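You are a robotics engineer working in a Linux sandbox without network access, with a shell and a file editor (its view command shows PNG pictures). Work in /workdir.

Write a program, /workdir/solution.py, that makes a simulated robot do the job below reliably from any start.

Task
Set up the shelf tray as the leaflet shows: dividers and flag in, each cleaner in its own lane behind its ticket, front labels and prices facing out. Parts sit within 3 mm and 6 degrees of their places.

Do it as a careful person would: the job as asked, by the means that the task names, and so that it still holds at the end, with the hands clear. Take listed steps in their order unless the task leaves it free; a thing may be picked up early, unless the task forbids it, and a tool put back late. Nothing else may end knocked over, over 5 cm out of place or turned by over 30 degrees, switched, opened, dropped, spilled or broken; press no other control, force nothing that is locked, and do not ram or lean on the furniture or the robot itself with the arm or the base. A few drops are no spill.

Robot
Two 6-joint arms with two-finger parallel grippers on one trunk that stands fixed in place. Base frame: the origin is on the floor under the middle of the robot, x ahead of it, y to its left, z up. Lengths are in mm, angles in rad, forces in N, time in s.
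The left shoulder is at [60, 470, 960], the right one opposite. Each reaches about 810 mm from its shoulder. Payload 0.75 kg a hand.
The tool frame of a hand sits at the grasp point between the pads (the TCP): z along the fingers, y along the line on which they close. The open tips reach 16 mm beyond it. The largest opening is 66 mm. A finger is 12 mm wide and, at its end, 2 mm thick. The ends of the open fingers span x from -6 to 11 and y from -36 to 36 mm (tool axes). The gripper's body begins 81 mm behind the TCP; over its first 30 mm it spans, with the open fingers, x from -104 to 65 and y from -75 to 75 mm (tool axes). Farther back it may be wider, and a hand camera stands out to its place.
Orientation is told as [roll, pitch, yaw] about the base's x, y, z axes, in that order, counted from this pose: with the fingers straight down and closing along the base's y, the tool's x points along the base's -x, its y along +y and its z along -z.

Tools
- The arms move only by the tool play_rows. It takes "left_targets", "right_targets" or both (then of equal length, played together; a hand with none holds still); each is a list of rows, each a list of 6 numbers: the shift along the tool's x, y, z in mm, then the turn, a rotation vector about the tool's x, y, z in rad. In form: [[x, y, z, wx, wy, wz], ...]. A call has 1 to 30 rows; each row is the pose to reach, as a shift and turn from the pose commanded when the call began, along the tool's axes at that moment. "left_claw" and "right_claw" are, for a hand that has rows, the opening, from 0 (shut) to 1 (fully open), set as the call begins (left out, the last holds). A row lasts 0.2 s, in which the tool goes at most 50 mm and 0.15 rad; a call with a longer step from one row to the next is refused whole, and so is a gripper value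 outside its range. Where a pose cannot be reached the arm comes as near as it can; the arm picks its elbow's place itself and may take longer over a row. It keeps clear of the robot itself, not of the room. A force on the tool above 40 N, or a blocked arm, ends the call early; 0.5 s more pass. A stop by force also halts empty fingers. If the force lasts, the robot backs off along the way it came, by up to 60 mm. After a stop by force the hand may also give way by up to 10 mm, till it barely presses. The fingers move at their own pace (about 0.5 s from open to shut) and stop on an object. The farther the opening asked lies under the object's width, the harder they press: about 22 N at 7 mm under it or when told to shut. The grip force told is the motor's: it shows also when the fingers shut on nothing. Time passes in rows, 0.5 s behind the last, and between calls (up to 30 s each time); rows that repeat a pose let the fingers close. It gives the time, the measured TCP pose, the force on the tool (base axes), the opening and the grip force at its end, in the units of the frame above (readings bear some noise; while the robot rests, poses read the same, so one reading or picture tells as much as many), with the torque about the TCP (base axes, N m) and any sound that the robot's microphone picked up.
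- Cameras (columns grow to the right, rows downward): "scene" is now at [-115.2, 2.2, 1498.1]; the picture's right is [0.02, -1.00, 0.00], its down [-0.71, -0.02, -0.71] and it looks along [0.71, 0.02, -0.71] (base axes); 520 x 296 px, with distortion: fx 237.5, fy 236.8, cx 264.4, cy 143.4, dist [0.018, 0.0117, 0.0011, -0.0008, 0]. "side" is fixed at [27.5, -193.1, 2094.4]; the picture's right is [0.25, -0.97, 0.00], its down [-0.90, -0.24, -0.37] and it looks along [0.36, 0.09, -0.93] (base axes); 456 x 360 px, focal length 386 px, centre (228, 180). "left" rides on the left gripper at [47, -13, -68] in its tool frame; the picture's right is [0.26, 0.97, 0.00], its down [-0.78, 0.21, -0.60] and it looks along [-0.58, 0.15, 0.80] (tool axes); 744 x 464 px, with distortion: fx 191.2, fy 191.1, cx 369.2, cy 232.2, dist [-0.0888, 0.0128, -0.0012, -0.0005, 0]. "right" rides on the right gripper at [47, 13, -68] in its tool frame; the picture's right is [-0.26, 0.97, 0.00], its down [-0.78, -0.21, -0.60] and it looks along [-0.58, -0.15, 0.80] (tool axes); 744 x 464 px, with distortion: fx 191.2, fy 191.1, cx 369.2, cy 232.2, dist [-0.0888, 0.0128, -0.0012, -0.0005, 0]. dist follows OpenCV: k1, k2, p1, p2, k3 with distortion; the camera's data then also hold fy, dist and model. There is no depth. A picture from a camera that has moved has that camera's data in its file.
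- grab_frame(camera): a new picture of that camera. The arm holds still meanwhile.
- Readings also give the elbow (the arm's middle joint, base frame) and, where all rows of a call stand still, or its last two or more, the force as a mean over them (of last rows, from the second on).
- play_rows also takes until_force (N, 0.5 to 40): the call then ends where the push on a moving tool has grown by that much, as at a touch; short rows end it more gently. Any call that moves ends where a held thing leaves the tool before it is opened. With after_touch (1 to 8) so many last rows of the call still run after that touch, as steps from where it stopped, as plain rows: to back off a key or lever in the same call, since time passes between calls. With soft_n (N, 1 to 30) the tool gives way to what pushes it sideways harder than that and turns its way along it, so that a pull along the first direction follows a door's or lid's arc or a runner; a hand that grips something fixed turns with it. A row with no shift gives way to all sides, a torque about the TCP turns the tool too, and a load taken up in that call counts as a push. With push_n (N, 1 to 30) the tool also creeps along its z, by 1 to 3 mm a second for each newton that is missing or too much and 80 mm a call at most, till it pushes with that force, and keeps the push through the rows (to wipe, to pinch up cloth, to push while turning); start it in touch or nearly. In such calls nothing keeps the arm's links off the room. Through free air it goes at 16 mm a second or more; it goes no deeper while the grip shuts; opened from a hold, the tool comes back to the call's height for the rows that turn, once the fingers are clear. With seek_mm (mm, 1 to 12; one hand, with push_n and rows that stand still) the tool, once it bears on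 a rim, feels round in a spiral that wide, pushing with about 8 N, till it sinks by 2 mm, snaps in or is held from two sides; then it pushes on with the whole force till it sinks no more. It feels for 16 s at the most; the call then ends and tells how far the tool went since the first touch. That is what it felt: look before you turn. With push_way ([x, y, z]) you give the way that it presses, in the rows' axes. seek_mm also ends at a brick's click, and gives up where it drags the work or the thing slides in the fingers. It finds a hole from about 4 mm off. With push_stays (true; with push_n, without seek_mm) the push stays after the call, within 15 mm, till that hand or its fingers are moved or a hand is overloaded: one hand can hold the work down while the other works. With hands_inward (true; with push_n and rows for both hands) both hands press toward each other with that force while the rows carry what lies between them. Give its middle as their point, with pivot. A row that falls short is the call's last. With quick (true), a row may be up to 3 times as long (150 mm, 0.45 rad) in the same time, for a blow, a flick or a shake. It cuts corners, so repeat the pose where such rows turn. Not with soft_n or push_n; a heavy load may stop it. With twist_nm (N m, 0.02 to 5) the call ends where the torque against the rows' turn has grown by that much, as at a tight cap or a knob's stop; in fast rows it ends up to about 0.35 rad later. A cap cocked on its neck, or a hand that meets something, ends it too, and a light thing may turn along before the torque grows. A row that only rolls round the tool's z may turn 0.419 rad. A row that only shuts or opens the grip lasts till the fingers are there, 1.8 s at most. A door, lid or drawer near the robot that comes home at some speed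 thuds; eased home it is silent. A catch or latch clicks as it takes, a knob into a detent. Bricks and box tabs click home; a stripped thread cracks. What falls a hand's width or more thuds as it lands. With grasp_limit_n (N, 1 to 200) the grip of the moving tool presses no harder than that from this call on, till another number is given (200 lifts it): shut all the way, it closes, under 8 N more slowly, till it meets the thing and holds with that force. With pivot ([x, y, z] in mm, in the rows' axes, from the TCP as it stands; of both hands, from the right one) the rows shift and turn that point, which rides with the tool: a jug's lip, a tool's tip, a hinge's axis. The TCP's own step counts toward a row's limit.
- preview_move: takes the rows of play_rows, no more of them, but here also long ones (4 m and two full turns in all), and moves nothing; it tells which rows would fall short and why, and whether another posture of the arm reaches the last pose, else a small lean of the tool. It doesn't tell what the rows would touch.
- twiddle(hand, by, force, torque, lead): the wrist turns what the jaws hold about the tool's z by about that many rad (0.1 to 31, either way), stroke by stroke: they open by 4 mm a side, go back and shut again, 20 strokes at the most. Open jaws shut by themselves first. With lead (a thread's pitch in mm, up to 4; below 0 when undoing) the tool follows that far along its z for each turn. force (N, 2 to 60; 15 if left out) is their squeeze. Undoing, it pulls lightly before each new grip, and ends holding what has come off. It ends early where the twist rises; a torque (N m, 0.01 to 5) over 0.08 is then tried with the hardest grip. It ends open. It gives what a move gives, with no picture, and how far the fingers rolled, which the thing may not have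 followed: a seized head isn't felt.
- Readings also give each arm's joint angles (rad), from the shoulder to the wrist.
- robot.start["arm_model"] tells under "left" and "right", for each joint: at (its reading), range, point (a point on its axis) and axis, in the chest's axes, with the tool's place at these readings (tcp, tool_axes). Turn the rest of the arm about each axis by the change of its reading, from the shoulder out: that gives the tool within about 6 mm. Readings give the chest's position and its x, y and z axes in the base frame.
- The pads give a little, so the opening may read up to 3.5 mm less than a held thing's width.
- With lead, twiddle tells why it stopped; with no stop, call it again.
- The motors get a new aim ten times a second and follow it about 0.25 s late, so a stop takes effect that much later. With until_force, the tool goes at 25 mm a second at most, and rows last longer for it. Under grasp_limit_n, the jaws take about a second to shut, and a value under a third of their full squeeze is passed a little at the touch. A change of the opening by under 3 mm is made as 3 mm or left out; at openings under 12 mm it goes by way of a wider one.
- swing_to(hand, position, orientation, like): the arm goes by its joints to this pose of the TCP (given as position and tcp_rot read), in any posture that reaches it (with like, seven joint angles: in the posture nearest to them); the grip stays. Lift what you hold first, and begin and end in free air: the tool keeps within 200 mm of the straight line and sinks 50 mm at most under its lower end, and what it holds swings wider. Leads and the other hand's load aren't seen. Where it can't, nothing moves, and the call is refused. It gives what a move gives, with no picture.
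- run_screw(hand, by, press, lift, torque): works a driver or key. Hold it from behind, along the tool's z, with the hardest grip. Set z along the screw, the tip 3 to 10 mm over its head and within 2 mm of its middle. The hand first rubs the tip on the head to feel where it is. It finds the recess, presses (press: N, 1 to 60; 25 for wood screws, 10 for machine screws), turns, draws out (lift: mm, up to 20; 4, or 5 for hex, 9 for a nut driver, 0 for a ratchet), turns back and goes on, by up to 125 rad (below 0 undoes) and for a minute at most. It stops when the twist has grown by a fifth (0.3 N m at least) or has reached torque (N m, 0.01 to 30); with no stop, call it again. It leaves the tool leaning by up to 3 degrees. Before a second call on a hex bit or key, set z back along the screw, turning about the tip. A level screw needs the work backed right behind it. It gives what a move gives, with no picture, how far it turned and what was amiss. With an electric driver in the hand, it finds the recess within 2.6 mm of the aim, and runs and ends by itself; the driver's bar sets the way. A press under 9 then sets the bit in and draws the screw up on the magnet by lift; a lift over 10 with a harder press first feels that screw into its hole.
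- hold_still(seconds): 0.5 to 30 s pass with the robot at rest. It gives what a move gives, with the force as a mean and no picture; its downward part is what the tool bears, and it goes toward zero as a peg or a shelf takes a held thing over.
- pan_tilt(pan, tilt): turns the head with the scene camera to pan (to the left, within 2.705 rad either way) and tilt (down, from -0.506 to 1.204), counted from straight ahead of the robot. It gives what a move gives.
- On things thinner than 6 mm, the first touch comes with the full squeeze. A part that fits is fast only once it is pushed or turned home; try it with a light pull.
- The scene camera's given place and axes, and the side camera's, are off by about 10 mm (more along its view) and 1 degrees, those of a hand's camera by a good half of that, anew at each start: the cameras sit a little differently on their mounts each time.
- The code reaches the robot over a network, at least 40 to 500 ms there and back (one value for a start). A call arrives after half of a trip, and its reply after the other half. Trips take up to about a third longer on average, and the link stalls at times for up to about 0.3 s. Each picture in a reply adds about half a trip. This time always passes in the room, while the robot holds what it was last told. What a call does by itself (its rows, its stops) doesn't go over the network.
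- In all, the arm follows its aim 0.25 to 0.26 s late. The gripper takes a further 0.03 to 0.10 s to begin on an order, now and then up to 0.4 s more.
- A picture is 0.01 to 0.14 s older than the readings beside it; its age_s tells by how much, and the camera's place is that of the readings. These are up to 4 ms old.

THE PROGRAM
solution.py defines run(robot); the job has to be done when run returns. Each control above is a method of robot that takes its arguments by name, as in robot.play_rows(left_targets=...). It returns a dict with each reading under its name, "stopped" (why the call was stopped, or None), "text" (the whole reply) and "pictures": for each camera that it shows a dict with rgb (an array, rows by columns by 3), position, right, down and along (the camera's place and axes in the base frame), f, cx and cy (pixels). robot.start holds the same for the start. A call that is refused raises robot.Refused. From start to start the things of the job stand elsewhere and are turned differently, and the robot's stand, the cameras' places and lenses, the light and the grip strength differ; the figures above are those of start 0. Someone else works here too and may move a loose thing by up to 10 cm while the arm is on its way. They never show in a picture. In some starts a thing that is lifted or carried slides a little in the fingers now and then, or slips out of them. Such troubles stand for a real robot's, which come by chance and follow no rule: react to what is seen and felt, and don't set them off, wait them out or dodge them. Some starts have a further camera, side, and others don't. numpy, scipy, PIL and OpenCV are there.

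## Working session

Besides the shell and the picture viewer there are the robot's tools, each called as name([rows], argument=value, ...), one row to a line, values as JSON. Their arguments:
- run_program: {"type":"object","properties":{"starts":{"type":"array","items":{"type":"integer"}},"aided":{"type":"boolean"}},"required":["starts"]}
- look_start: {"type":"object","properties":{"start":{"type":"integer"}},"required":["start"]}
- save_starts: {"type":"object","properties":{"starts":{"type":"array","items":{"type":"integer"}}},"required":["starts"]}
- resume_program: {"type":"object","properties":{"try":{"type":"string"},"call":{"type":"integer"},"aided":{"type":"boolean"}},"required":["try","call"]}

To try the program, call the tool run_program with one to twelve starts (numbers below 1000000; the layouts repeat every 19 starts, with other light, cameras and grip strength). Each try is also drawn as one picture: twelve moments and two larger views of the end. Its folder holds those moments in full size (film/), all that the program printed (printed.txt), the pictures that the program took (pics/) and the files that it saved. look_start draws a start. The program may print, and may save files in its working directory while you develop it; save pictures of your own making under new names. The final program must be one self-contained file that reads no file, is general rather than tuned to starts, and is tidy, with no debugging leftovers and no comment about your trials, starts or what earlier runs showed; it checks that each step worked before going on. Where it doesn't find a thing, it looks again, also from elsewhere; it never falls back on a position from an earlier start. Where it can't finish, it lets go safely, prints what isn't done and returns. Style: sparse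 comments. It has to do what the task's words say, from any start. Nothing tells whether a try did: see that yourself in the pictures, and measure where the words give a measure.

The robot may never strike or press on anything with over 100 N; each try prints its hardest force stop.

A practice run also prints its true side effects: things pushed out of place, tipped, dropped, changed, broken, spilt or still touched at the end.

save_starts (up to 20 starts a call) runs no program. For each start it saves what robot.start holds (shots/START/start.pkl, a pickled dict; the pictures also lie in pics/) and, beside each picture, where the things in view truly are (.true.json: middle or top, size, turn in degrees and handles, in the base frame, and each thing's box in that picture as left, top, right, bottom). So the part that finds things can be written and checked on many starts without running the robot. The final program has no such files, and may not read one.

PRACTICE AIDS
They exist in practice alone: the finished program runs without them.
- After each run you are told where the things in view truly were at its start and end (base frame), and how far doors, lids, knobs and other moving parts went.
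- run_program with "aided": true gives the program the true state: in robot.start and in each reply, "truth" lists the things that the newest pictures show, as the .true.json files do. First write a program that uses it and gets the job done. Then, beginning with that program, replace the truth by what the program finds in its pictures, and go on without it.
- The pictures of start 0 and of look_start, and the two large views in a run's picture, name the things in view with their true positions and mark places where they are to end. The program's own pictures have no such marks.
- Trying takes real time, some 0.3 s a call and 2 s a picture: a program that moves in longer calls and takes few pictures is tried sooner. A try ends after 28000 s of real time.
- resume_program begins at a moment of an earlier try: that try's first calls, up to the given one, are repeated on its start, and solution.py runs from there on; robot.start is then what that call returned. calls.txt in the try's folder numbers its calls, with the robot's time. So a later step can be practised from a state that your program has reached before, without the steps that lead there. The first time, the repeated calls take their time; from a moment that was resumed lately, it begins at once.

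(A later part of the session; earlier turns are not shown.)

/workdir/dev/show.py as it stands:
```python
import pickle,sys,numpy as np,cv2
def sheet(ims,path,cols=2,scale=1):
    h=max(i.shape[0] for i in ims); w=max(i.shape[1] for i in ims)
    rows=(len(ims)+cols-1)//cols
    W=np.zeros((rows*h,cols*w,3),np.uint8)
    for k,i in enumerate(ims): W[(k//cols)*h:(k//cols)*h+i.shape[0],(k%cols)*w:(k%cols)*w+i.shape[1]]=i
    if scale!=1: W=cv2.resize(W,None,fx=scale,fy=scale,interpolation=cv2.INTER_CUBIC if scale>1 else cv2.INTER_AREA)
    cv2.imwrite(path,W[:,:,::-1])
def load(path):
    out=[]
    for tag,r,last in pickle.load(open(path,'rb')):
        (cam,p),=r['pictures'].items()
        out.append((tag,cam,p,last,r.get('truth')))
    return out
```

```bash
cd /workdir && ls && ls src dev tmp runs && wc src/*.py
```

```text
dev
pics
runs
shots
solution.py
src
start0
tmp
dev:
ba.py
base0.py
base1.py
eng0.py
fing1.py
fing2.py
kin0.py
lab.py
sfm.py
show.py
tray_ba.py
tray_ba2.py
tray_ba3.py
zoom.py

runs:
002_start1
003_start0
004_start0
005_start5
006_start15
006_start17
007_start12
007_start5
007_start7
008_start5
008_start7

src:
a_geom.py
b_solid.py
c_models.py
d_filter.py
e_vision.py

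tmp:
a.png
armfit.py
b.png
bot.py
c.png
calls.pkl
col.py
d.png
dry.py
fing.pkl
fing3.py
fric.py
j_carton.png
j_holder.png
j_tray.png
joint.py
lay.py
lay2.py
leaf45.npy
leaf46.npy
log.pkl
meas.pkl
meas.py
poses_bath.pkl
poses_bleach.pkl
poses_jug.pkl
poses_toilet.pkl
run1.py
run2.py
run3.py
run4.py
run5.py
s_bath.png
s_bleach.png
s_jug.png
s_toilet.png
scene.py
sfm5.pkl
sharp.py
sw.py
t.py
th_bath.pkl
th_bleach.pkl
th_jug.pkl
th_scene.pkl
th_toilet.pkl
th_tray4.pkl
tray4.py
tray_init.pkl
tray_ref.pkl
tray_th.pkl
tray_th3.pkl
tt.py
v1.py
v2.py
  138   600  4118 src/a_geom.py
  111   729  5430 src/b_solid.py
   95   823  5647 src/c_models.py
   85   332  2907 src/d_filter.py
  216  1513 10951 src/e_vision.py
  645  3997 29053 total
```

```bash
cd /workdir && cat src/a_geom.py src/b_solid.py
```

```text
"""Sets up the shelf tray: dividers, tickets, flag, then the back and the front row of cleaners.

All poses live in one Kalman filter, together with the errors of the arms and camera mounts. Pictures feed it
through edge fits of solid models; the free hand watches while the other one sets a thing down.
"""
import base64
import itertools
import zlib

import cv2
import numpy as np
from scipy.ndimage import gaussian_filter1d, maximum_filter1d
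from scipy.spatial import ConvexHull

rad = np.radians
UP = np.array([0., 0., 1.])
RNG = np.random.default_rng(1)


# ---------------------------------------------------------------- geometry

def rot(v):
    return cv2.Rodrigues(np.asarray(v, float))[0]


def rotvec(R):
    w = np.array([R[2, 1] - R[1, 2], R[0, 2] - R[2, 0], R[1, 0] - R[0, 1]]) / 2
    s, c = np.linalg.norm(w), (np.trace(R) - 1) / 2
    if s < 1e-6:
        return w if c > 0 else cv2.Rodrigues(np.ascontiguousarray(R))[0].ravel()
    return w * np.arctan2(s, c) / s


def turn(axis, angle):
    i, j = (axis + 1) % 3, (axis + 2) % 3
    R = np.zeros(np.shape(angle) + (3, 3))
    R[..., axis, axis] = 1
    R[..., i, i] = R[..., j, j] = np.cos(angle)
    R[..., j, i] = np.sin(angle)
    R[..., i, j] = -np.sin(angle)
    return R


def frame(p=(0, 0, 0), R=np.eye(3)):
    T = np.zeros(np.broadcast_shapes(np.shape(p)[:-1], R.shape[:-2]) + (4, 4))
    T[..., :3, :3], T[..., :3, 3], T[..., 3, 3] = R, p, 1
    return T


def inv(T):
    return np.linalg.inv(T)


def put(T, P):
    P = np.asarray(P, float)
    return P @ np.swapaxes(T[..., :3, :3], -1, -2) + (T[..., :3, 3] if P.ndim == 1 else T[..., None, :3, 3])


def step(x):
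    return frame(x[:3], rot(x[3:]))


def unstep(T):
    return np.r_[T[:3, 3], rotvec(T[:3, :3])]


def adjoint(T):
    R = T[:3, :3]
    return np.block([[R, np.cross(T[:3, 3], R.T).T], [np.zeros((3, 3)), R]])


def norm(v):
    return np.linalg.norm(v, axis=-1)


def unit(v):
    return v / np.maximum(norm(v), 1e-12)[..., None]


def wrap(a):
    return (a + np.pi) % (2 * np.pi) - np.pi


def heading(T):
    return np.arctan2(T[1, 0] - T[0, 1], T[0, 0] + T[1, 1])


def lean(T):
    return np.arccos(np.clip(T[2, 2], -1, 1))


def upright(x, y, z, yaw=0.):
    return frame((x, y, z), turn(2, yaw))


def spread(mm, deg):
    return np.r_[np.broadcast_to(mm, 3), rad(np.broadcast_to(deg, 3))]


# ---------------------------------------------------------------- arm kinematics

SHOULDER = {'left': np.array([60., 470, 960]), 'right': np.array([60., -470, 960])}
AXES = (2, 1, 1, 2, 1, 2)
LINKS = np.array([[0, 0, 0], [59.55, 0, 300], [0, 0, 300], [0, 0, 0], [0, 0, 0], [0, 0, 199.8]])
Q_LOW, Q_HIGH = np.array([-2.6, -1.5, .40, -2.7, .22, -2.95]), np.array([2.6, 1.15, 2.8, 2.7, 2.12, 2.95])
DOWN = np.diag([-1., 1, -1])


def chain(side, q):
    """Frames at the six joints, then the tool."""
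    T, out = frame(SHOULDER[side]), []
    for k, (axis, link) in enumerate(zip(AXES, LINKS)):
        T = T @ frame(R=turn(axis, q[..., k]))
        out.append(T)
        T = T @ frame(link)
    return out + [T]


def joints(side, T):
    """Joint angles for tool poses; NaN beyond reach."""
    w = T[..., :3, 3] - T[..., :3, 2] * LINKS[5, 2] - SHOULDER[side]
    upper, fore, crank = norm(LINKS[1]), LINKS[2, 2], np.arctan2(LINKS[1, 0], LINKS[1, 2])
    c = (norm(w) ** 2 - upper ** 2 - fore ** 2) / (2 * upper * fore)
    bend = np.arccos(np.where(np.abs(c) <= 1, c, np.nan))
    yaw = np.arctan2(w[..., 1], w[..., 0])
    rise = np.arctan2(norm(w[..., :2]), w[..., 2]) - np.arctan2(fore * np.sin(bend), upper + fore * np.cos(bend))
    M = turn(1, -rise - bend) @ turn(2, -yaw) @ T[..., :3, :3]
    return np.stack([yaw, rise - crank, bend + crank, np.arctan2(M[..., 1, 2], M[..., 0, 2]),
                     np.arccos(np.clip(M[..., 2, 2], -1, 1)), np.arctan2(M[..., 2, 1], -M[..., 2, 0])], -1)


def slack(q):
    """Distance to the nearest joint limit; negative beyond it."""
    return np.nan_to_num(np.minimum(q - Q_LOW, Q_HIGH - q).min(-1), nan=-1)


def attitude(azimuth, tilt, roll=0.):
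    return turn(2, azimuth) @ turn(1, -tilt) @ DOWN @ turn(2, roll)


# ---------------------------------------------------------------- solids

class Shape:
    """Union of convex pieces, each given as (corner points, colour)."""

    def __init__(self, pieces):
        self.corners = np.vstack([p for p, _ in pieces]).astype(float)
        self.colours = np.array([c for _, c in pieces], float)
        self.low, self.high = self.corners.min(0), self.corners.max(0)
        self.middle, self.radius = (self.low + self.high) / 2, norm(self.high - self.low) / 2
        self.pieces, ends, faces, owner, first = [], [], [], [], 0
        for n, (points, _) in enumerate(pieces):
            hull = ConvexHull(points)
            E = hull.equations
            i, k = np.nonzero(hull.neighbors > np.arange(len(E))[:, None])
            j = hull.neighbors[i, k]
            bent = (E[i, :3] * E[j, :3]).sum(1) < 1 - 1e-7
            i, j, k = i[bent], j[bent], k[bent]
            ends.append(first + np.c_[hull.simplices[i, (k + 1) % 3], hull.simplices[i, (k + 2) % 3]])
            faces.append(np.stack([E[i], E[j]], 1))
            owner.append(np.full(len(i), n))
            self.pieces.append((np.unique(E.round(5), axis=0), hull.min_bound, hull.max_bound))
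            first += len(points)
        self.ends, self.faces, self.owner = np.vstack(ends), np.vstack(faces), np.concatenate(owner)

    def outline(self, eye):
        """Edges on the outline of a piece as seen from eye, with their outward directions."""
        front = self.faces[..., :3] @ eye + self.faces[..., 3] > 0
        k = np.flatnonzero(front[:, 0] != front[:, 1])
        A, B = self.corners[self.ends[k, 0]], self.corners[self.ends[k, 1]]
        out = unit(np.cross(A - eye, B - A))
        return k, A, B, out * np.sign((out * self.faces[k, :, :3].sum(1)).sum(1))[:, None]

    def cast(self, eye, rays):
        """Distance to the first hit of each ray, and the piece that it hits."""
        depth, hit = np.full(len(rays), np.inf), np.full(len(rays), -1)
        slope = 1 / np.where(np.abs(rays) < 1e-9, 1e-9, rays)

        def through(low, high, i):
            a, b = (low - eye) * slope[i], (high - eye) * slope[i]
            return i[np.maximum(a, b).min(1) > np.maximum(np.minimum(a, b).max(1), 0)]

        near = through(self.low, self.high, np.arange(len(rays)))
        for n, (planes, low, high) in enumerate(self.pieces if len(near) else ()):
            i = through(low, high, near)
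            if len(i):
                along = rays[i] @ planes[:, :3].T
                t = -(planes[:, :3] @ eye + planes[:, 3]) / np.where(along == 0, 1e-12, along)
                enter = np.where(along < 0, t, 0).max(1)
                ok = (enter < np.where(along >= 0, t, np.inf).min(1)) & (enter < depth[i])
                depth[i[ok]], hit[i[ok]] = enter[ok], n
        return depth, hit

    def distance(self, P, most):
        """Lower bound on the distance of each point, capped at most."""
        d = np.full(len(P), float(most))
        near = np.flatnonzero(((P > self.low - most) & (P < self.high + most)).all(1))
        Q = P[near]
        for planes, low, high in self.pieces if len(near) else ():
            boxed = norm(np.maximum(np.maximum(low - Q, Q - high), 0))
            i = np.flatnonzero(boxed < most)
            inside = (Q[i] @ planes[:, :3].T + planes[:, 3]).max(1)
            d[near[i]] = np.minimum(d[near[i]], np.where(boxed[i] > 0, np.maximum(inside, boxed[i]), inside))
        return d

    def skin(self, pitch):
        """Points spread over the surface."""
        found, first = [], 0
        for n in range(len(self.pieces)):
            V = self.corners[np.unique(self.ends[self.owner == n])]
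            for a, b, c in V[ConvexHull(V).simplices]:
                m = int(max(norm(a - b), norm(b - c), norm(c - a)) / pitch * 2) + 1
                s, t = np.triu_indices(m + 1)
                found.append(a + np.outer(s, b - a) / m + np.outer(m - t, c - a) / m)
        P = np.vstack(found)
        P = P[np.argsort(-norm(P - self.middle))]
        return P[np.unique(np.floor(P / pitch), axis=0, return_index=True)[1]]


def box(x, y, z, colour):
    return np.array(list(itertools.product(x, y, z)), float), colour


def ring(z, depth, width, y, power, n=32):
    a = np.arange(n) * 2 * np.pi / n
    c, s = np.cos(a), np.sin(a)
    r = (np.abs(c) ** power + np.abs(s) ** power) ** (-1 / power)
    return np.c_[depth * r * c, y + width * r * s, np.full(n, z)]


def loft(rows, colour):
    rings = [ring(*row) for row in rows]
    return [(np.vstack(pair), colour) for pair in zip(rings, rings[1:])]


def surface(rows, angle, z):
    """Points of a loft at some bearings and heights."""
    depth, width, y, power = (np.interp(z, [row[0] for row in rows], [row[k] for row in rows]) for k in (1, 2, 3, 4))
    c, s = np.cos(angle), np.sin(angle)
    r = (np.abs(c) ** power + np.abs(s) ** power) ** (-1 / power)
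    return np.stack(np.broadcast_arrays(depth * r * c, y + width * r * s, z), -1)


def sticker(rows, side, y, z, colour):
    """A label on the front (side -1) or the back (side 1) of a loft."""
    Y, Z = (a.ravel() for a in np.meshgrid(np.linspace(*y, 7), z))
    depth, width, mid, power = (np.interp(Z, [row[0] for row in rows], [row[k] for row in rows]) for k in (1, 2, 3, 4))
    X = max(row[1] for row in rows if row[0] > z[0] - 12) * (1 - np.abs((Y - mid) / width) ** power) ** (1 / power)
    return np.c_[side * (X + .3), Y, Z], colour
```

```bash
cd /workdir && cat src/c_models.py src/d_filter.py
```

```text
# ---------------------------------------------------------------- the things (x ahead, y left, origin under the middle)

TABLE_Z = 876.
TABLE, GREY, PALE, SLATE, SHADE = (65, 72, 82), (120, 125, 128), (185, 188, 190), (80, 90, 102), (30, 33, 38)
WHITE, BLACK, CARD, UNSEEN = (145, 147, 146), (36, 36, 38), (135, 100, 70), (np.nan,) * 3
SLOTS, LANES = (79.2, 7.2, -95.), (121.3, 43.2, -43.7, -129.)
POCKET_X, SOCKET_X, FLOOR_Z, FRONT_Z, BACK_Z, SOCKET_Z = -80.6, 82., 12., 28., 40., 47.7
DIVIDER_SEATS, TICKET_SEATS = [(-50, y) for y in (-118, -158, -198)], [(x, y) for x in (-60, -105) for y in (10, -61)]


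def tray_pieces():
    pieces = [box((-90.6, 90.6), (-167.1, 167.1), (3.5, FLOOR_Z), GREY),
              box((-74, -61.8), (-161.6, 161.6), (FLOOR_Z, FRONT_Z + .3), SLATE),
              box((62.6, 74.2), (-161.6, 161.6), (FLOOR_Z, BACK_Z), SLATE),
              box((SOCKET_X - 5.8, SOCKET_X + 5.8), (-9.4, 9.4), (FLOOR_Z, SOCKET_Z), SLATE),
              box((SOCKET_X - 3, SOCKET_X + 2.2), (-6.6, 6.6), (40, SOCKET_Z + .1), SHADE)]
    for s in (-1, 1):
        pieces += [box((-74.3, 74.3), (161.6 * s, 165.4 * s), (FLOOR_Z, 56.8), GREY),
                   box((-74.3, 74.3), (161.6 * s, 165.4 * s), (56.8, 57), PALE)]
    for y in LANES:
        pieces += [box((-85.5, -74), (y - 32.9, y + 32.9), (FLOOR_Z, FRONT_Z - .4), SLATE),
                   box((POCKET_X - 2.7, POCKET_X + 2.5), (y - 30.5, y + 30.5), (20, FRONT_Z - .3), SHADE)]
    for y in SLOTS:
        pieces += [box((-71.5, -61.7), (y - 2.7, y + 2.7), (FLOOR_Z, FRONT_Z + .4), SHADE),
                   box((62.5, 70.5), (y - 2.7, y + 2.7), (FLOOR_Z, BACK_Z + .1), SHADE)]
    return pieces


def holder_pieces():
    return ([box((-123.6, 25), (-218, 46.4), (0, 8), BLACK), box((-5, 5), (-9.5, 9.5), (8, 41), BLACK)]
            + [box((x - 73.3, x + 73.3), (y - 4.2, y + 4.2), (8, 25.5), BLACK) for x, y in DIVIDER_SEATS]
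            + [box((x - 4.2, x + 4.2), (y - 33, y + 33), (8, 24.5), BLACK) for x, y in TICKET_SEATS])


def carton_pieces():
    return ([box((-89.7, 89.7), (-174.7, 174.7), (0, 4), (85, 62, 45))]
            + [box((s * 89.7, s * 87), (-174.7, 174.7), (0, 36), CARD) for s in (-1, 1)]
            + [box((-89.7, 89.7), (s * 174.7, s * 172), (0, 36), CARD) for s in (-1, 1)])


def divider_pieces():
    return [box((-71, 71), (-2, 2), (0, 64.8), WHITE), box((-71, 71), (-2, 2), (64.8, 65), PALE)]


def ticket_pieces(colour):
    return [box((-2, 2), (-30, 30), (0, 50), colour), box((-2.2, -2), (-27.2, 27.2), (20.7, 45.4), (170, 170, 165))]


def flag_pieces():
    return [box((-3, 3), (-6.3, 6.3), (0, 179), (175, 177, 176)), box((-2, 2), (-44, 44), (179, 235), (190, 40, 35))]


def bottle_pieces(kind):
    rows, (low, high, wide, narrow, y) = kind['rows'], kind['cap']
    body, cap, label = kind['colours']
    pieces = loft(rows, body) + loft([(low, wide, wide, y, 2), (high, narrow, narrow, y, 2)], cap)
    return pieces + [sticker(rows, side, *place, label) for side, place in zip((-1, 1), kind['labels'])] + kind['more']


# rows: height, half depth, half width, y of the middle, squareness; cap: from, to, radii, y; places: back, front
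CLEANERS = {
    'toilet cleaner': dict(
        rows=[(0, 15.7, 29.4, 0, 3.3), (5, 17.8, 32, 0, 3.3), (40, 18.1, 33.7, 0, 3.3), (85, 17.1, 34, .9, 3.3),
              (96.3, 16.2, 28.7, 6.1, 3.3), (115, 14.8, 18.8, 17.4, 2.2), (128.3, 12.2, 12.1, 17.3, 2)],
        cap=(128.3, 139.6, 12.2, 11.7, 16.7), labels=[((-15, 28.5), (10.2, 93.4)), ((-14.4, 27.5), (11.8, 91.1))],
        colours=[(20, 68, 74), (160, 140, 105), (85, 125, 95)], places=(21, -34),
        more=[(np.vstack([ring(139.6, 7, 7, 16.7, 2, 8), ring(157, 5, 7, 4, 2, 8)]), UNSEEN)]),
    'bathroom cleaner': dict(
        rows=[(0, 12.7, 23.2, 0, 3.3), (5, 16.5, 27.2, 0, 3.3), (20, 16.4, 26.6, 0, 3.3), (68.5, 16, 24.4, 0, 3.3),
              (120, 16.2, 26.3, 0, 3.3), (140, 16.2, 27.7, 0, 3.3), (149.2, 14.5, 19.9, 0, 2.4), (154, 11.9, 11.9, 0, 2)],
        cap=(154, 178.6, 13.1, 11.9, 0), labels=[((-19.1, 19.1), (29.6, 119.8)), ((-18.4, 18.4), (31.3, 117.8))],
        colours=[(185, 125, 18), (78, 50, 42), (145, 162, 80)], places=(20.5, -34.5), more=[]),
    'floor cleaner': dict(
        rows=[(0, 15.2, 32.2, 0, 4.2), (6, 20.1, 37.2, 0, 4.2), (20, 21.3, 42.8, 0, 4.2), (139, 21.1, 43, -.2, 4.2),
              (153.4, 19.8, 36.2, 2.6, 3.5), (161.8, 17.4, 24.7, 4.2, 2.2), (166.3, 12, 12.5, 3.7, 2)],
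        cap=(166.3, 186.2, 11.7, 10.8, 3.7), labels=[((-11.7, 36), (23.7, 124.5)), ((-11.7, 35.2), (25.1, 122.2))],
        colours=[(155, 146, 188), (70, 105, 38), (165, 162, 135)], places=(24, -33), more=[]),
    'bleach': dict(
        rows=[(z, r, r, 0, 2) for z, r in ((0, 20), (3, 23.7), (9, 26.1), (69, 26.1), (75, 24.9), (83, 21), (99, 25.9),
                                           (115, 25.1), (126.3, 20.3), (137.2, 11))],
        cap=(137.2, 151.7, 10.8, 10.5, 0), labels=[], colours=[(125, 168, 145), (38, 38, 42), None], places=(30.5, -30),
        more=loft([(z, 26.3, 26.3, 0, 2) for z in (18.1, 64.5)], (160, 157, 145)))}
TICKETS = {'teal': (20, 85, 90), 'yellow': (215, 160, 25), 'purple': (135, 100, 195), 'green': (110, 185, 130)}


def finger_pieces(s):
    def section(z, x, y):
        return box(x, (y[0] * s, y[1] * s), (z,), None)[0]

    tip = [section(16, (-1.2, 8.2), (0, 2)), section(-27, (17.1,), (3.4, 19.8)), section(-47, (-23.7,), (6.1, 20))]
    root = [section(-25, (-12, 16.8), (5, 19)), section(-41, (-17, 22), (6.5, 32)),
            section(-53, (-24, 22), (6.5, 33)), section(-76, (-20, 22), (7, 28))]
    return [(np.vstack(tip), BLACK), (np.vstack(root), UNSEEN)]


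# ---------------------------------------------------------------- filter

class Belief:
    """Joint covariance of the small errors of all nodes."""

    def __init__(self):
        self.P, self.nodes = np.zeros((0, 0)), []

    def add(self, node, sd):
        n = len(self.P)
        self.P = np.pad(self.P, (0, len(sd)))
        self.P[n:, n:] = np.diag(np.square(sd))
        self.nodes.append(node)
        return slice(n, len(self.P))

    def save(self):
        return [node.state for node in self.nodes]

    def load(self, states, change=None):
        for node, state in zip(self.nodes, states):
            node.state = state
            if change is not None:
                node.nudge(change[node.part])

    def absorb(self, J, H, b):
        """Takes in a measurement of J x with information H and gradient b."""
        G = self.P @ J.T @ inv(np.eye(len(J)) + H @ J @ self.P @ J.T)
        self.load(self.save(), G @ b)
        self.P = self.P - G @ H @ J @ self.P
        self.P = (self.P + self.P.T) / 2


class Node:
    """A frame with an uncertain pose on its parent."""

    def __init__(self, belief, parent, T, sd):
        self.belief, self.parent, self.state = belief, parent, T
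        self.part = belief.add(self, sd)

    def pose(self):
        return self.parent.pose() @ self.state if self.parent else self.state

    def jacobian(self):
        J = self.parent.jacobian() if self.parent else np.zeros((6, len(self.belief.P)))
        J[:, self.part] += adjoint(self.pose())
        return J

    def against(self, other):
        """Jacobian of this node's pose relative to another, in its own axes."""
        return adjoint(inv(self.pose())) @ (self.jacobian() - (other.jacobian() if other else 0))

    def doubt(self, other):
        J = self.against(other)
        return J @ self.belief.P @ J.T

    def nudge(self, x):
        self.state = self.state @ step(x)

    def loosen(self, sd, about=(0, 0, 0)):
        A = adjoint(frame(about)) * sd
        self.belief.P[self.part, self.part] += A @ A.T

    def reset(self, parent, T, sd):
        self.parent, self.state = parent, T
        self.belief.P[self.part] = self.belief.P[:, self.part] = 0
        self.loosen(sd)

    def pass_to(self, parent):
        A = np.eye(len(self.belief.P))
        A[self.part] = self.against(parent)
        self.belief.P = A @ self.belief.P @ A.T
        self.state, self.parent = (inv(parent.pose()) if parent else np.eye(4)) @ self.pose(), parent

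    def pin(self, T, sd):
        """Takes in that the pose on the parent is T, to within sd."""
        H = np.diag(1 / np.square(sd))
        self.belief.absorb(self.against(self.parent), H, H @ unstep(inv(self.state) @ T))


class Body(Node):
    def __init__(self, belief, name, shape, parent=None, T=np.eye(4), sd=np.zeros(6)):
        super().__init__(belief, parent, T, sd)
        self.name, self.shape = name, shape
```

```bash
cd /workdir && cat src/e_vision.py dev/lab.py
```

```text
# ---------------------------------------------------------------- pictures

OPPONENT = np.array([[.33, .34, .33], [.8, -.8, 0], [.4, .4, -.8]], np.float32).T


def tone(rgb):
    """Log brightness and two chromaticities."""
    v = rgb @ OPPONENT
    level = v[..., :1] + 14
    return np.concatenate([np.log(level), v[..., 1:] / level], -1)


def apart(seen, wanted, light=.42):
    width = .075 + .22 * norm(wanted[..., 1:])
    return (seen - wanted) / np.stack(np.broadcast_arrays(light, width, width), -1)


def unlike(seen, wanted):
    """Distance from a wanted tone, with room for shade."""
    return norm(apart(seen, wanted, np.where(seen[..., 0] < wanted[..., 0], .55, .4)))


def told_pose(picture):
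    U, _, V = np.linalg.svd(np.array([picture['right'], picture['down'], picture['along']], float).T)
    return frame(picture['position'], U @ V)


class Shot:
    def __init__(self, picture, camera, bodies):
        rgb = cv2.GaussianBlur(np.asarray(picture['rgb'], np.float32), (0, 0), .6)
        few = rgb[::4, ::4].reshape(-1, 3)
        level = few.mean(1)
        pale = few[(level >= np.percentile(level, 70)) & (np.ptp(few, axis=1) < .3 * level) & (few.max(1) < 250)]
        self.rgb = rgb * (130 / np.median(pale if len(pale) > 200 else few + 1, 0)).astype(np.float32)
        self.camera, self.bodies = camera, bodies
        self.f = np.array([picture['f'], picture.get('fy', picture['f'])], float)
        self.centre = np.array([picture['cx'], picture['cy']], float)
        self.dist = np.array(picture.get('dist', np.zeros(5)), float)
        self.size = np.array(rgb.shape[1::-1])

    def pixel(self, P, T=None):
        C = put(inv(self.camera.pose() if T is None else T), P)
        z = np.maximum(C[..., 2], 1e-3)
        x, y = np.clip(C[..., 0] / z, -5, 5), np.clip(C[..., 1] / z, -5, 5)
        r = x * x + y * y
        k1, k2, p1, p2, k3 = self.dist
        d = 1 + r * (k1 + r * (k2 + r * k3))
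        uv = np.stack([x * d + 2 * p1 * x * y + p2 * (r + 2 * x * x), y * d + p1 * (r + 2 * y * y) + 2 * p2 * x * y], -1)
        return np.where(((C[..., 2] > 5) & (r < 16))[..., None], uv * self.f + self.centre, -1e3)

    def inside(self, uv, margin=4):
        return ((uv > margin) & (uv < self.size - 1 - margin)).all(-1)

    def read(self, uv, image=None):
        uv = uv.astype(np.float32)
        return cv2.remap(self.rgb if image is None else image, uv[..., 0], uv[..., 1], cv2.INTER_LINEAR,
                         borderMode=cv2.BORDER_REPLICATE)

    def cast(self, P):
        """What the rays through the points P meet first: depth, index of the body, colour."""
        eye = self.camera.pose()[:3, 3]
        rays = unit(P - eye)
        depth, hit, colour = np.full(len(P), np.inf), np.full(len(P), -1), np.tile(np.array(TABLE, float), (len(P), 1))
        for n, body in enumerate(self.bodies):
            T = body.pose()
            t, piece = body.shape.cast(put(inv(T), eye), rays @ T[:3, :3])
            first = t < depth
            depth[first], hit[first], colour[first] = t[first], n, body.shape.colours[piece[first]]
        return depth, hit, colour


class Outline:
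    """Points on the visible outlines of some bodies, with what is expected on either side."""

    def __init__(self, shot, bodies, pitch, most=500):
        eye, parts = shot.camera.pose()[:3, 3], []
        for body in bodies:
            T = body.pose()
            local = put(inv(T), eye)
            k, A, B, out = body.shape.outline(local)
            run = np.r_[0, np.cumsum(norm(unit(A - local) - unit(B - local)) * shot.f[0] / pitch)]
            at = np.arange(.5, run[-1])
            i = np.searchsorted(run, at) - 1
            t = ((at - run[i]) / (run[i + 1] - run[i]))[:, None]
            parts.append((put(T, A[i] + t * (B - A)[i]), out[i] @ T[:3, :3].T, body.shape.colours[body.shape.owner[k[i]]],
                          np.full(len(i), shot.bodies.index(body)), k[i], t))
        self.P, self.out, self.colour, self.body, self.edge, self.t = map(np.concatenate, zip(*parts))
        self.uv = shot.pixel(self.P)
        self.keep(shot.inside(self.uv) & np.isfinite(self.colour[:, 0]))
        J = np.stack([shot.pixel(self.P + .01 * e) - self.uv for e in np.eye(3)], -1) * 100
        along = unit(np.einsum('nij,nj->ni', J, np.cross(self.P - eye, self.out)))
        self.normal = along[:, ::-1] * [-1, 1]
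        self.normal *= np.sign(np.einsum('ni,nij,nj->n', self.normal, J, self.out))[:, None]
        self.gain = np.einsum('ni,nij->nj', self.normal, J)
        aside = self.out * (1.3 / np.maximum(norm(self.gain), .05))[:, None]
        depth, hit, colour = (a.reshape(3, len(aside), *a.shape[1:])
                              for a in shot.cast(np.vstack([self.P - aside, self.P + aside, self.P + 3 * aside])))
        same = (hit == self.body) & (colour == self.colour).all(2)
        front = depth < norm(self.P - eye) - 5 * norm(aside) - 1
        covered = front[1] | front[2] & (hit[2] != self.body) | np.isnan(colour[1, :, 0])
        self.contrast, self.open = apart(tone(np.nan_to_num(colour[1])), tone(self.colour)), hit[1] < 0
        self.keep(same[0] & ~same[1] & ~covered)
        self.keep(np.unique(np.linspace(0, len(self.P) - 1, min(most, len(self.P))).astype(int)))

    def keep(self, which):
        self.__dict__ = {name: value[which] for name, value in self.__dict__.items()}

    def rows(self, T):
        """Outward shift of each point, in pixels, for a small step of the frame T."""
        g = self.gain @ T[:3, :3]
        return np.hstack([g, np.cross(put(inv(T), self.P), g)])

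    def evidence(self, shot, reach):
        """Offsets across the outline; edge strength at each, and how well the colours there agree."""
        d = np.arange(-reach, reach + .25, .5)
        line = self.uv[:, None] + d[:, None] * self.normal[:, None]
        side = (self.normal[:, ::-1] * [-1.3, 1.3])[:, None]
        profile = (shot.read(line) + shot.read(line + side) + shot.read(line - side)) / 3
        strength = 2 * norm(gaussian_filter1d(profile @ OPPONENT, 1.3, axis=1, order=1))
        seen, wanted = np.pad(tone(profile), ((0, 0), (3, 3), (0, 0)), 'edge'), tone(self.colour)[:, None].astype(np.float32)
        D, E = unlike(seen, wanted), apart(seen, wanted)
        agree = (unit(E[:, 6:] - E[:, :-6]) * unit(self.contrast)[:, None]).sum(2)
        sure = np.clip(1.6 * norm(self.contrast) - .4, 0, 1)[:, None]
        gate = .6 * (1 - sure) + sure * np.clip(.2 + agree, 0, 1)
        gate = np.maximum(gate, self.open[:, None] * np.clip(.35 + .7 * (D[:, 6:] - D[:, :-6]), 0, 1))
        return d, strength, np.exp(-D[:, :-6] ** 2 / 6) * gate

    def match(self, shot, width):
        """Offset of the likeliest edge near each point, and the trust in it."""
        d, G, gate = self.evidence(shot, 2 * width + 3)
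        worth = np.tanh(G / 6) ** 2 * gate
        peak = (G[:, 1:-1] >= G[:, :-2]) & (G[:, 1:-1] > G[:, 2:])
        score = (worth * G ** .3 * np.exp(-.5 * (d / (1.5 * width + .5)) ** 2))[:, 1:-1] * peak
        i, k = np.arange(len(G)), score.argmax(1) + 1
        a, b, c = G[i, k - 1], G[i, k], G[i, k + 1]
        return d[k] + .5 * np.clip(.5 * (a - c) / np.minimum(a - 2 * b + c, -1e-6), -1, 1), worth[i, k] * peak[i, k - 1]


def sweep(d, S, J, tries=1200):
    """Cross-entropy search for the x, standard normal beforehand, that maximises the mean of S_i(J_i x)."""
    mean, L, best = np.zeros(J.shape[1]), np.eye(J.shape[1]), np.zeros(J.shape[1])
    rows = np.arange(len(S)) * S.shape[1]
    for _ in range(8):
        w = max(np.sqrt(((J @ L) ** 2).sum(1).mean()) / 2.5, 1.2)
        wide = gaussian_filter1d(maximum_filter1d(S, int(w) * 2 + 1, axis=1), w * .7, axis=1)
        wide[:, 0] = wide[:, -1] = wide.mean(1)
        X = mean + RNG.standard_normal((tries, len(mean))) @ L.T
        X[0] = best
        k = np.clip(((X @ J.T).astype(np.float32) - d[0]) * 2 + .5, 0, len(d) - 1).astype(np.int32)
        top = X[np.argsort(.003 * (X ** 2).sum(1) - wide.ravel()[k + rows].mean(1))[:tries // 25]]
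        best, mean, L = top[0], top.mean(0), np.linalg.cholesky(1.3 * np.cov(top.T) + .03 * L @ L.T)
        if w == 1.2:
            break
    return mean


def settle(shot, node, bodies, before, G, L, fewest):
    """One descent from the present belief: (match, step, information, gradient, middle of the outline, blur)."""
    x, scale, blurs = np.zeros(6), 1., []
    for stage in ('sweep', 'sweep', 1.5, 1., .7):
        node.belief.load(before, G @ x)
        if stage == 'sweep' and blurs and blurs[0] < 3:
            continue
        outline = Outline(shot, bodies, 3, 260 if stage == 'sweep' else 600)
        if len(outline.P) < fewest:
            return None
        A = outline.rows(node.pose()) @ L
        if stage == 'sweep':
            blurs.append(np.percentile(norm(A), 90) * scale)
            if blurs[-1] > 1.2:
                d, strength, gate = outline.evidence(shot, min(70, int(3 * blurs[-1]) + 4))
                x = x + scale * sweep(d, np.tanh(strength / 8) * gate, A * scale)
            scale = min(.35, 4 / blurs[-1] * scale)
            continue
        r, trust = outline.match(shot, stage)
        e = np.zeros(6)
        for _ in range(3):
            w = trust / (1 + ((r - A @ e) / (.6 * stage)) ** 2) ** 2 / (.5 + (.35 * norm(outline.gain)) ** 2)
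            H = (A.T * w) @ A
            e = np.linalg.solve(H + np.eye(6), A.T @ (w * r) - x)
        x, r = x + e, r - A @ e
    expected = np.clip(norm(outline.contrast) - .4, .15, 1)
    met = np.minimum(1, 1.6 * trust) * (np.abs(r) < 1 + .2 * norm(outline.gain))
    return ((expected * met).sum() / (expected.sum() + 2), x, H, H @ x + A.T @ (w * r),
            put(inv(node.pose()), outline.P.mean(0)), blurs[0])


def fit(shot, node, bodies=None, need=.5, fewest=14):
    """Fits the outlines of bodies by moving node. Returns how well they match; None if too little of them is in view.

    The filter takes the result in only if the match is as good as needed.
    """
    belief, found = node.belief, []
    before, J = belief.save(), node.against(shot.camera)
    L = np.linalg.cholesky(J @ belief.P @ J.T + np.diag(spread(.01, .005) ** 2))
    for _ in range(4):
        new = settle(shot, node, bodies or [node], before, belief.P @ J.T @ inv(L).T, L, fewest)
        if new is None:
            break
        again = any(norm(new[1] - old[1]) < .5 and old is best for old in found)
        found.append(new)
        best = max(found, key=lambda f: f[0] - .003 * f[1] @ f[1])
        if again or new[5] < 3 or best[0] > .8:
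            break
    belief.load(before)
    if not found:
        return None
    quality, x, H, pull, middle, _ = best
    if quality < need or x @ x > 45:
        return min(quality, need - .01)
    floor = inv(L) @ adjoint(frame(middle)) * spread(.25, .12)
    soften = inv(np.eye(6) + H @ floor @ floor.T)
    belief.absorb(inv(L) @ J, soften @ H, soften @ pull)
    return quality
import sys,os,pickle,json,glob,time
sys.path.insert(0,'/workdir/dev')
for _f in sorted(glob.glob('/workdir/src/[a-z]_*.py')): exec(compile(open(_f).read(),_f,'exec'))
from show import sheet,load
np.set_printoptions(precision=2,suppress=True,linewidth=180)
def canvas(shot,S=2): return cv2.resize((255*np.clip(shot.rgb/230.,0,1)**.8).astype(np.uint8),None,fx=S,fy=S,interpolation=cv2.INTER_CUBIC)
def dots(im,uv,col,S=2,r=14):
    for p in uv: cv2.circle(im,(int((p[0]+.5)*S*16-8),int((p[1]+.5)*S*16-8)),r,col,-1,cv2.LINE_AA,4)
    return im
def overlay(shot,bodies,S=2,im=None,pitch=3):
    im=canvas(shot,S) if im is None else im
    o=Outline(shot,bodies,pitch,5000)
    if len(o.P):
        r,t=o.match(shot,.7); g=(np.abs(r)<1)&(t>.3); dots(im,o.uv[g],(0,255,0),S); dots(im,o.uv[~g],(255,0,0),S)
    return im
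def tool_of(r,side):
    a=r[side+'_tcp_rot']; return frame(r[side+'_position'],turn(2,a[2])@turn(1,a[1])@turn(0,a[0])@DOWN)
def true_pose(t): return upright(*t['centre'][:2],t['foot_top_z'][0],rad(t['yaw']+90))
def rays(sh,pitch=4.):
    u,v=np.meshgrid(np.arange(0,sh.size[0],pitch),np.arange(0,sh.size[1],pitch)); uv=np.c_[u.ravel(),v.ravel()].astype(float)
    xy=cv2.undistortPointsIter(uv[:,None],np.array([[sh.f[0],0,sh.centre[0]],[0,sh.f[1],sh.centre[1]],[0,0,1]]),sh.dist,None,None,(3,50,1e-6))[:,0]
    return uv,put(sh.camera.pose(),np.c_[xy,np.ones(len(xy))]*100)
exec(open('/workdir/dev/ba.py').read())
```

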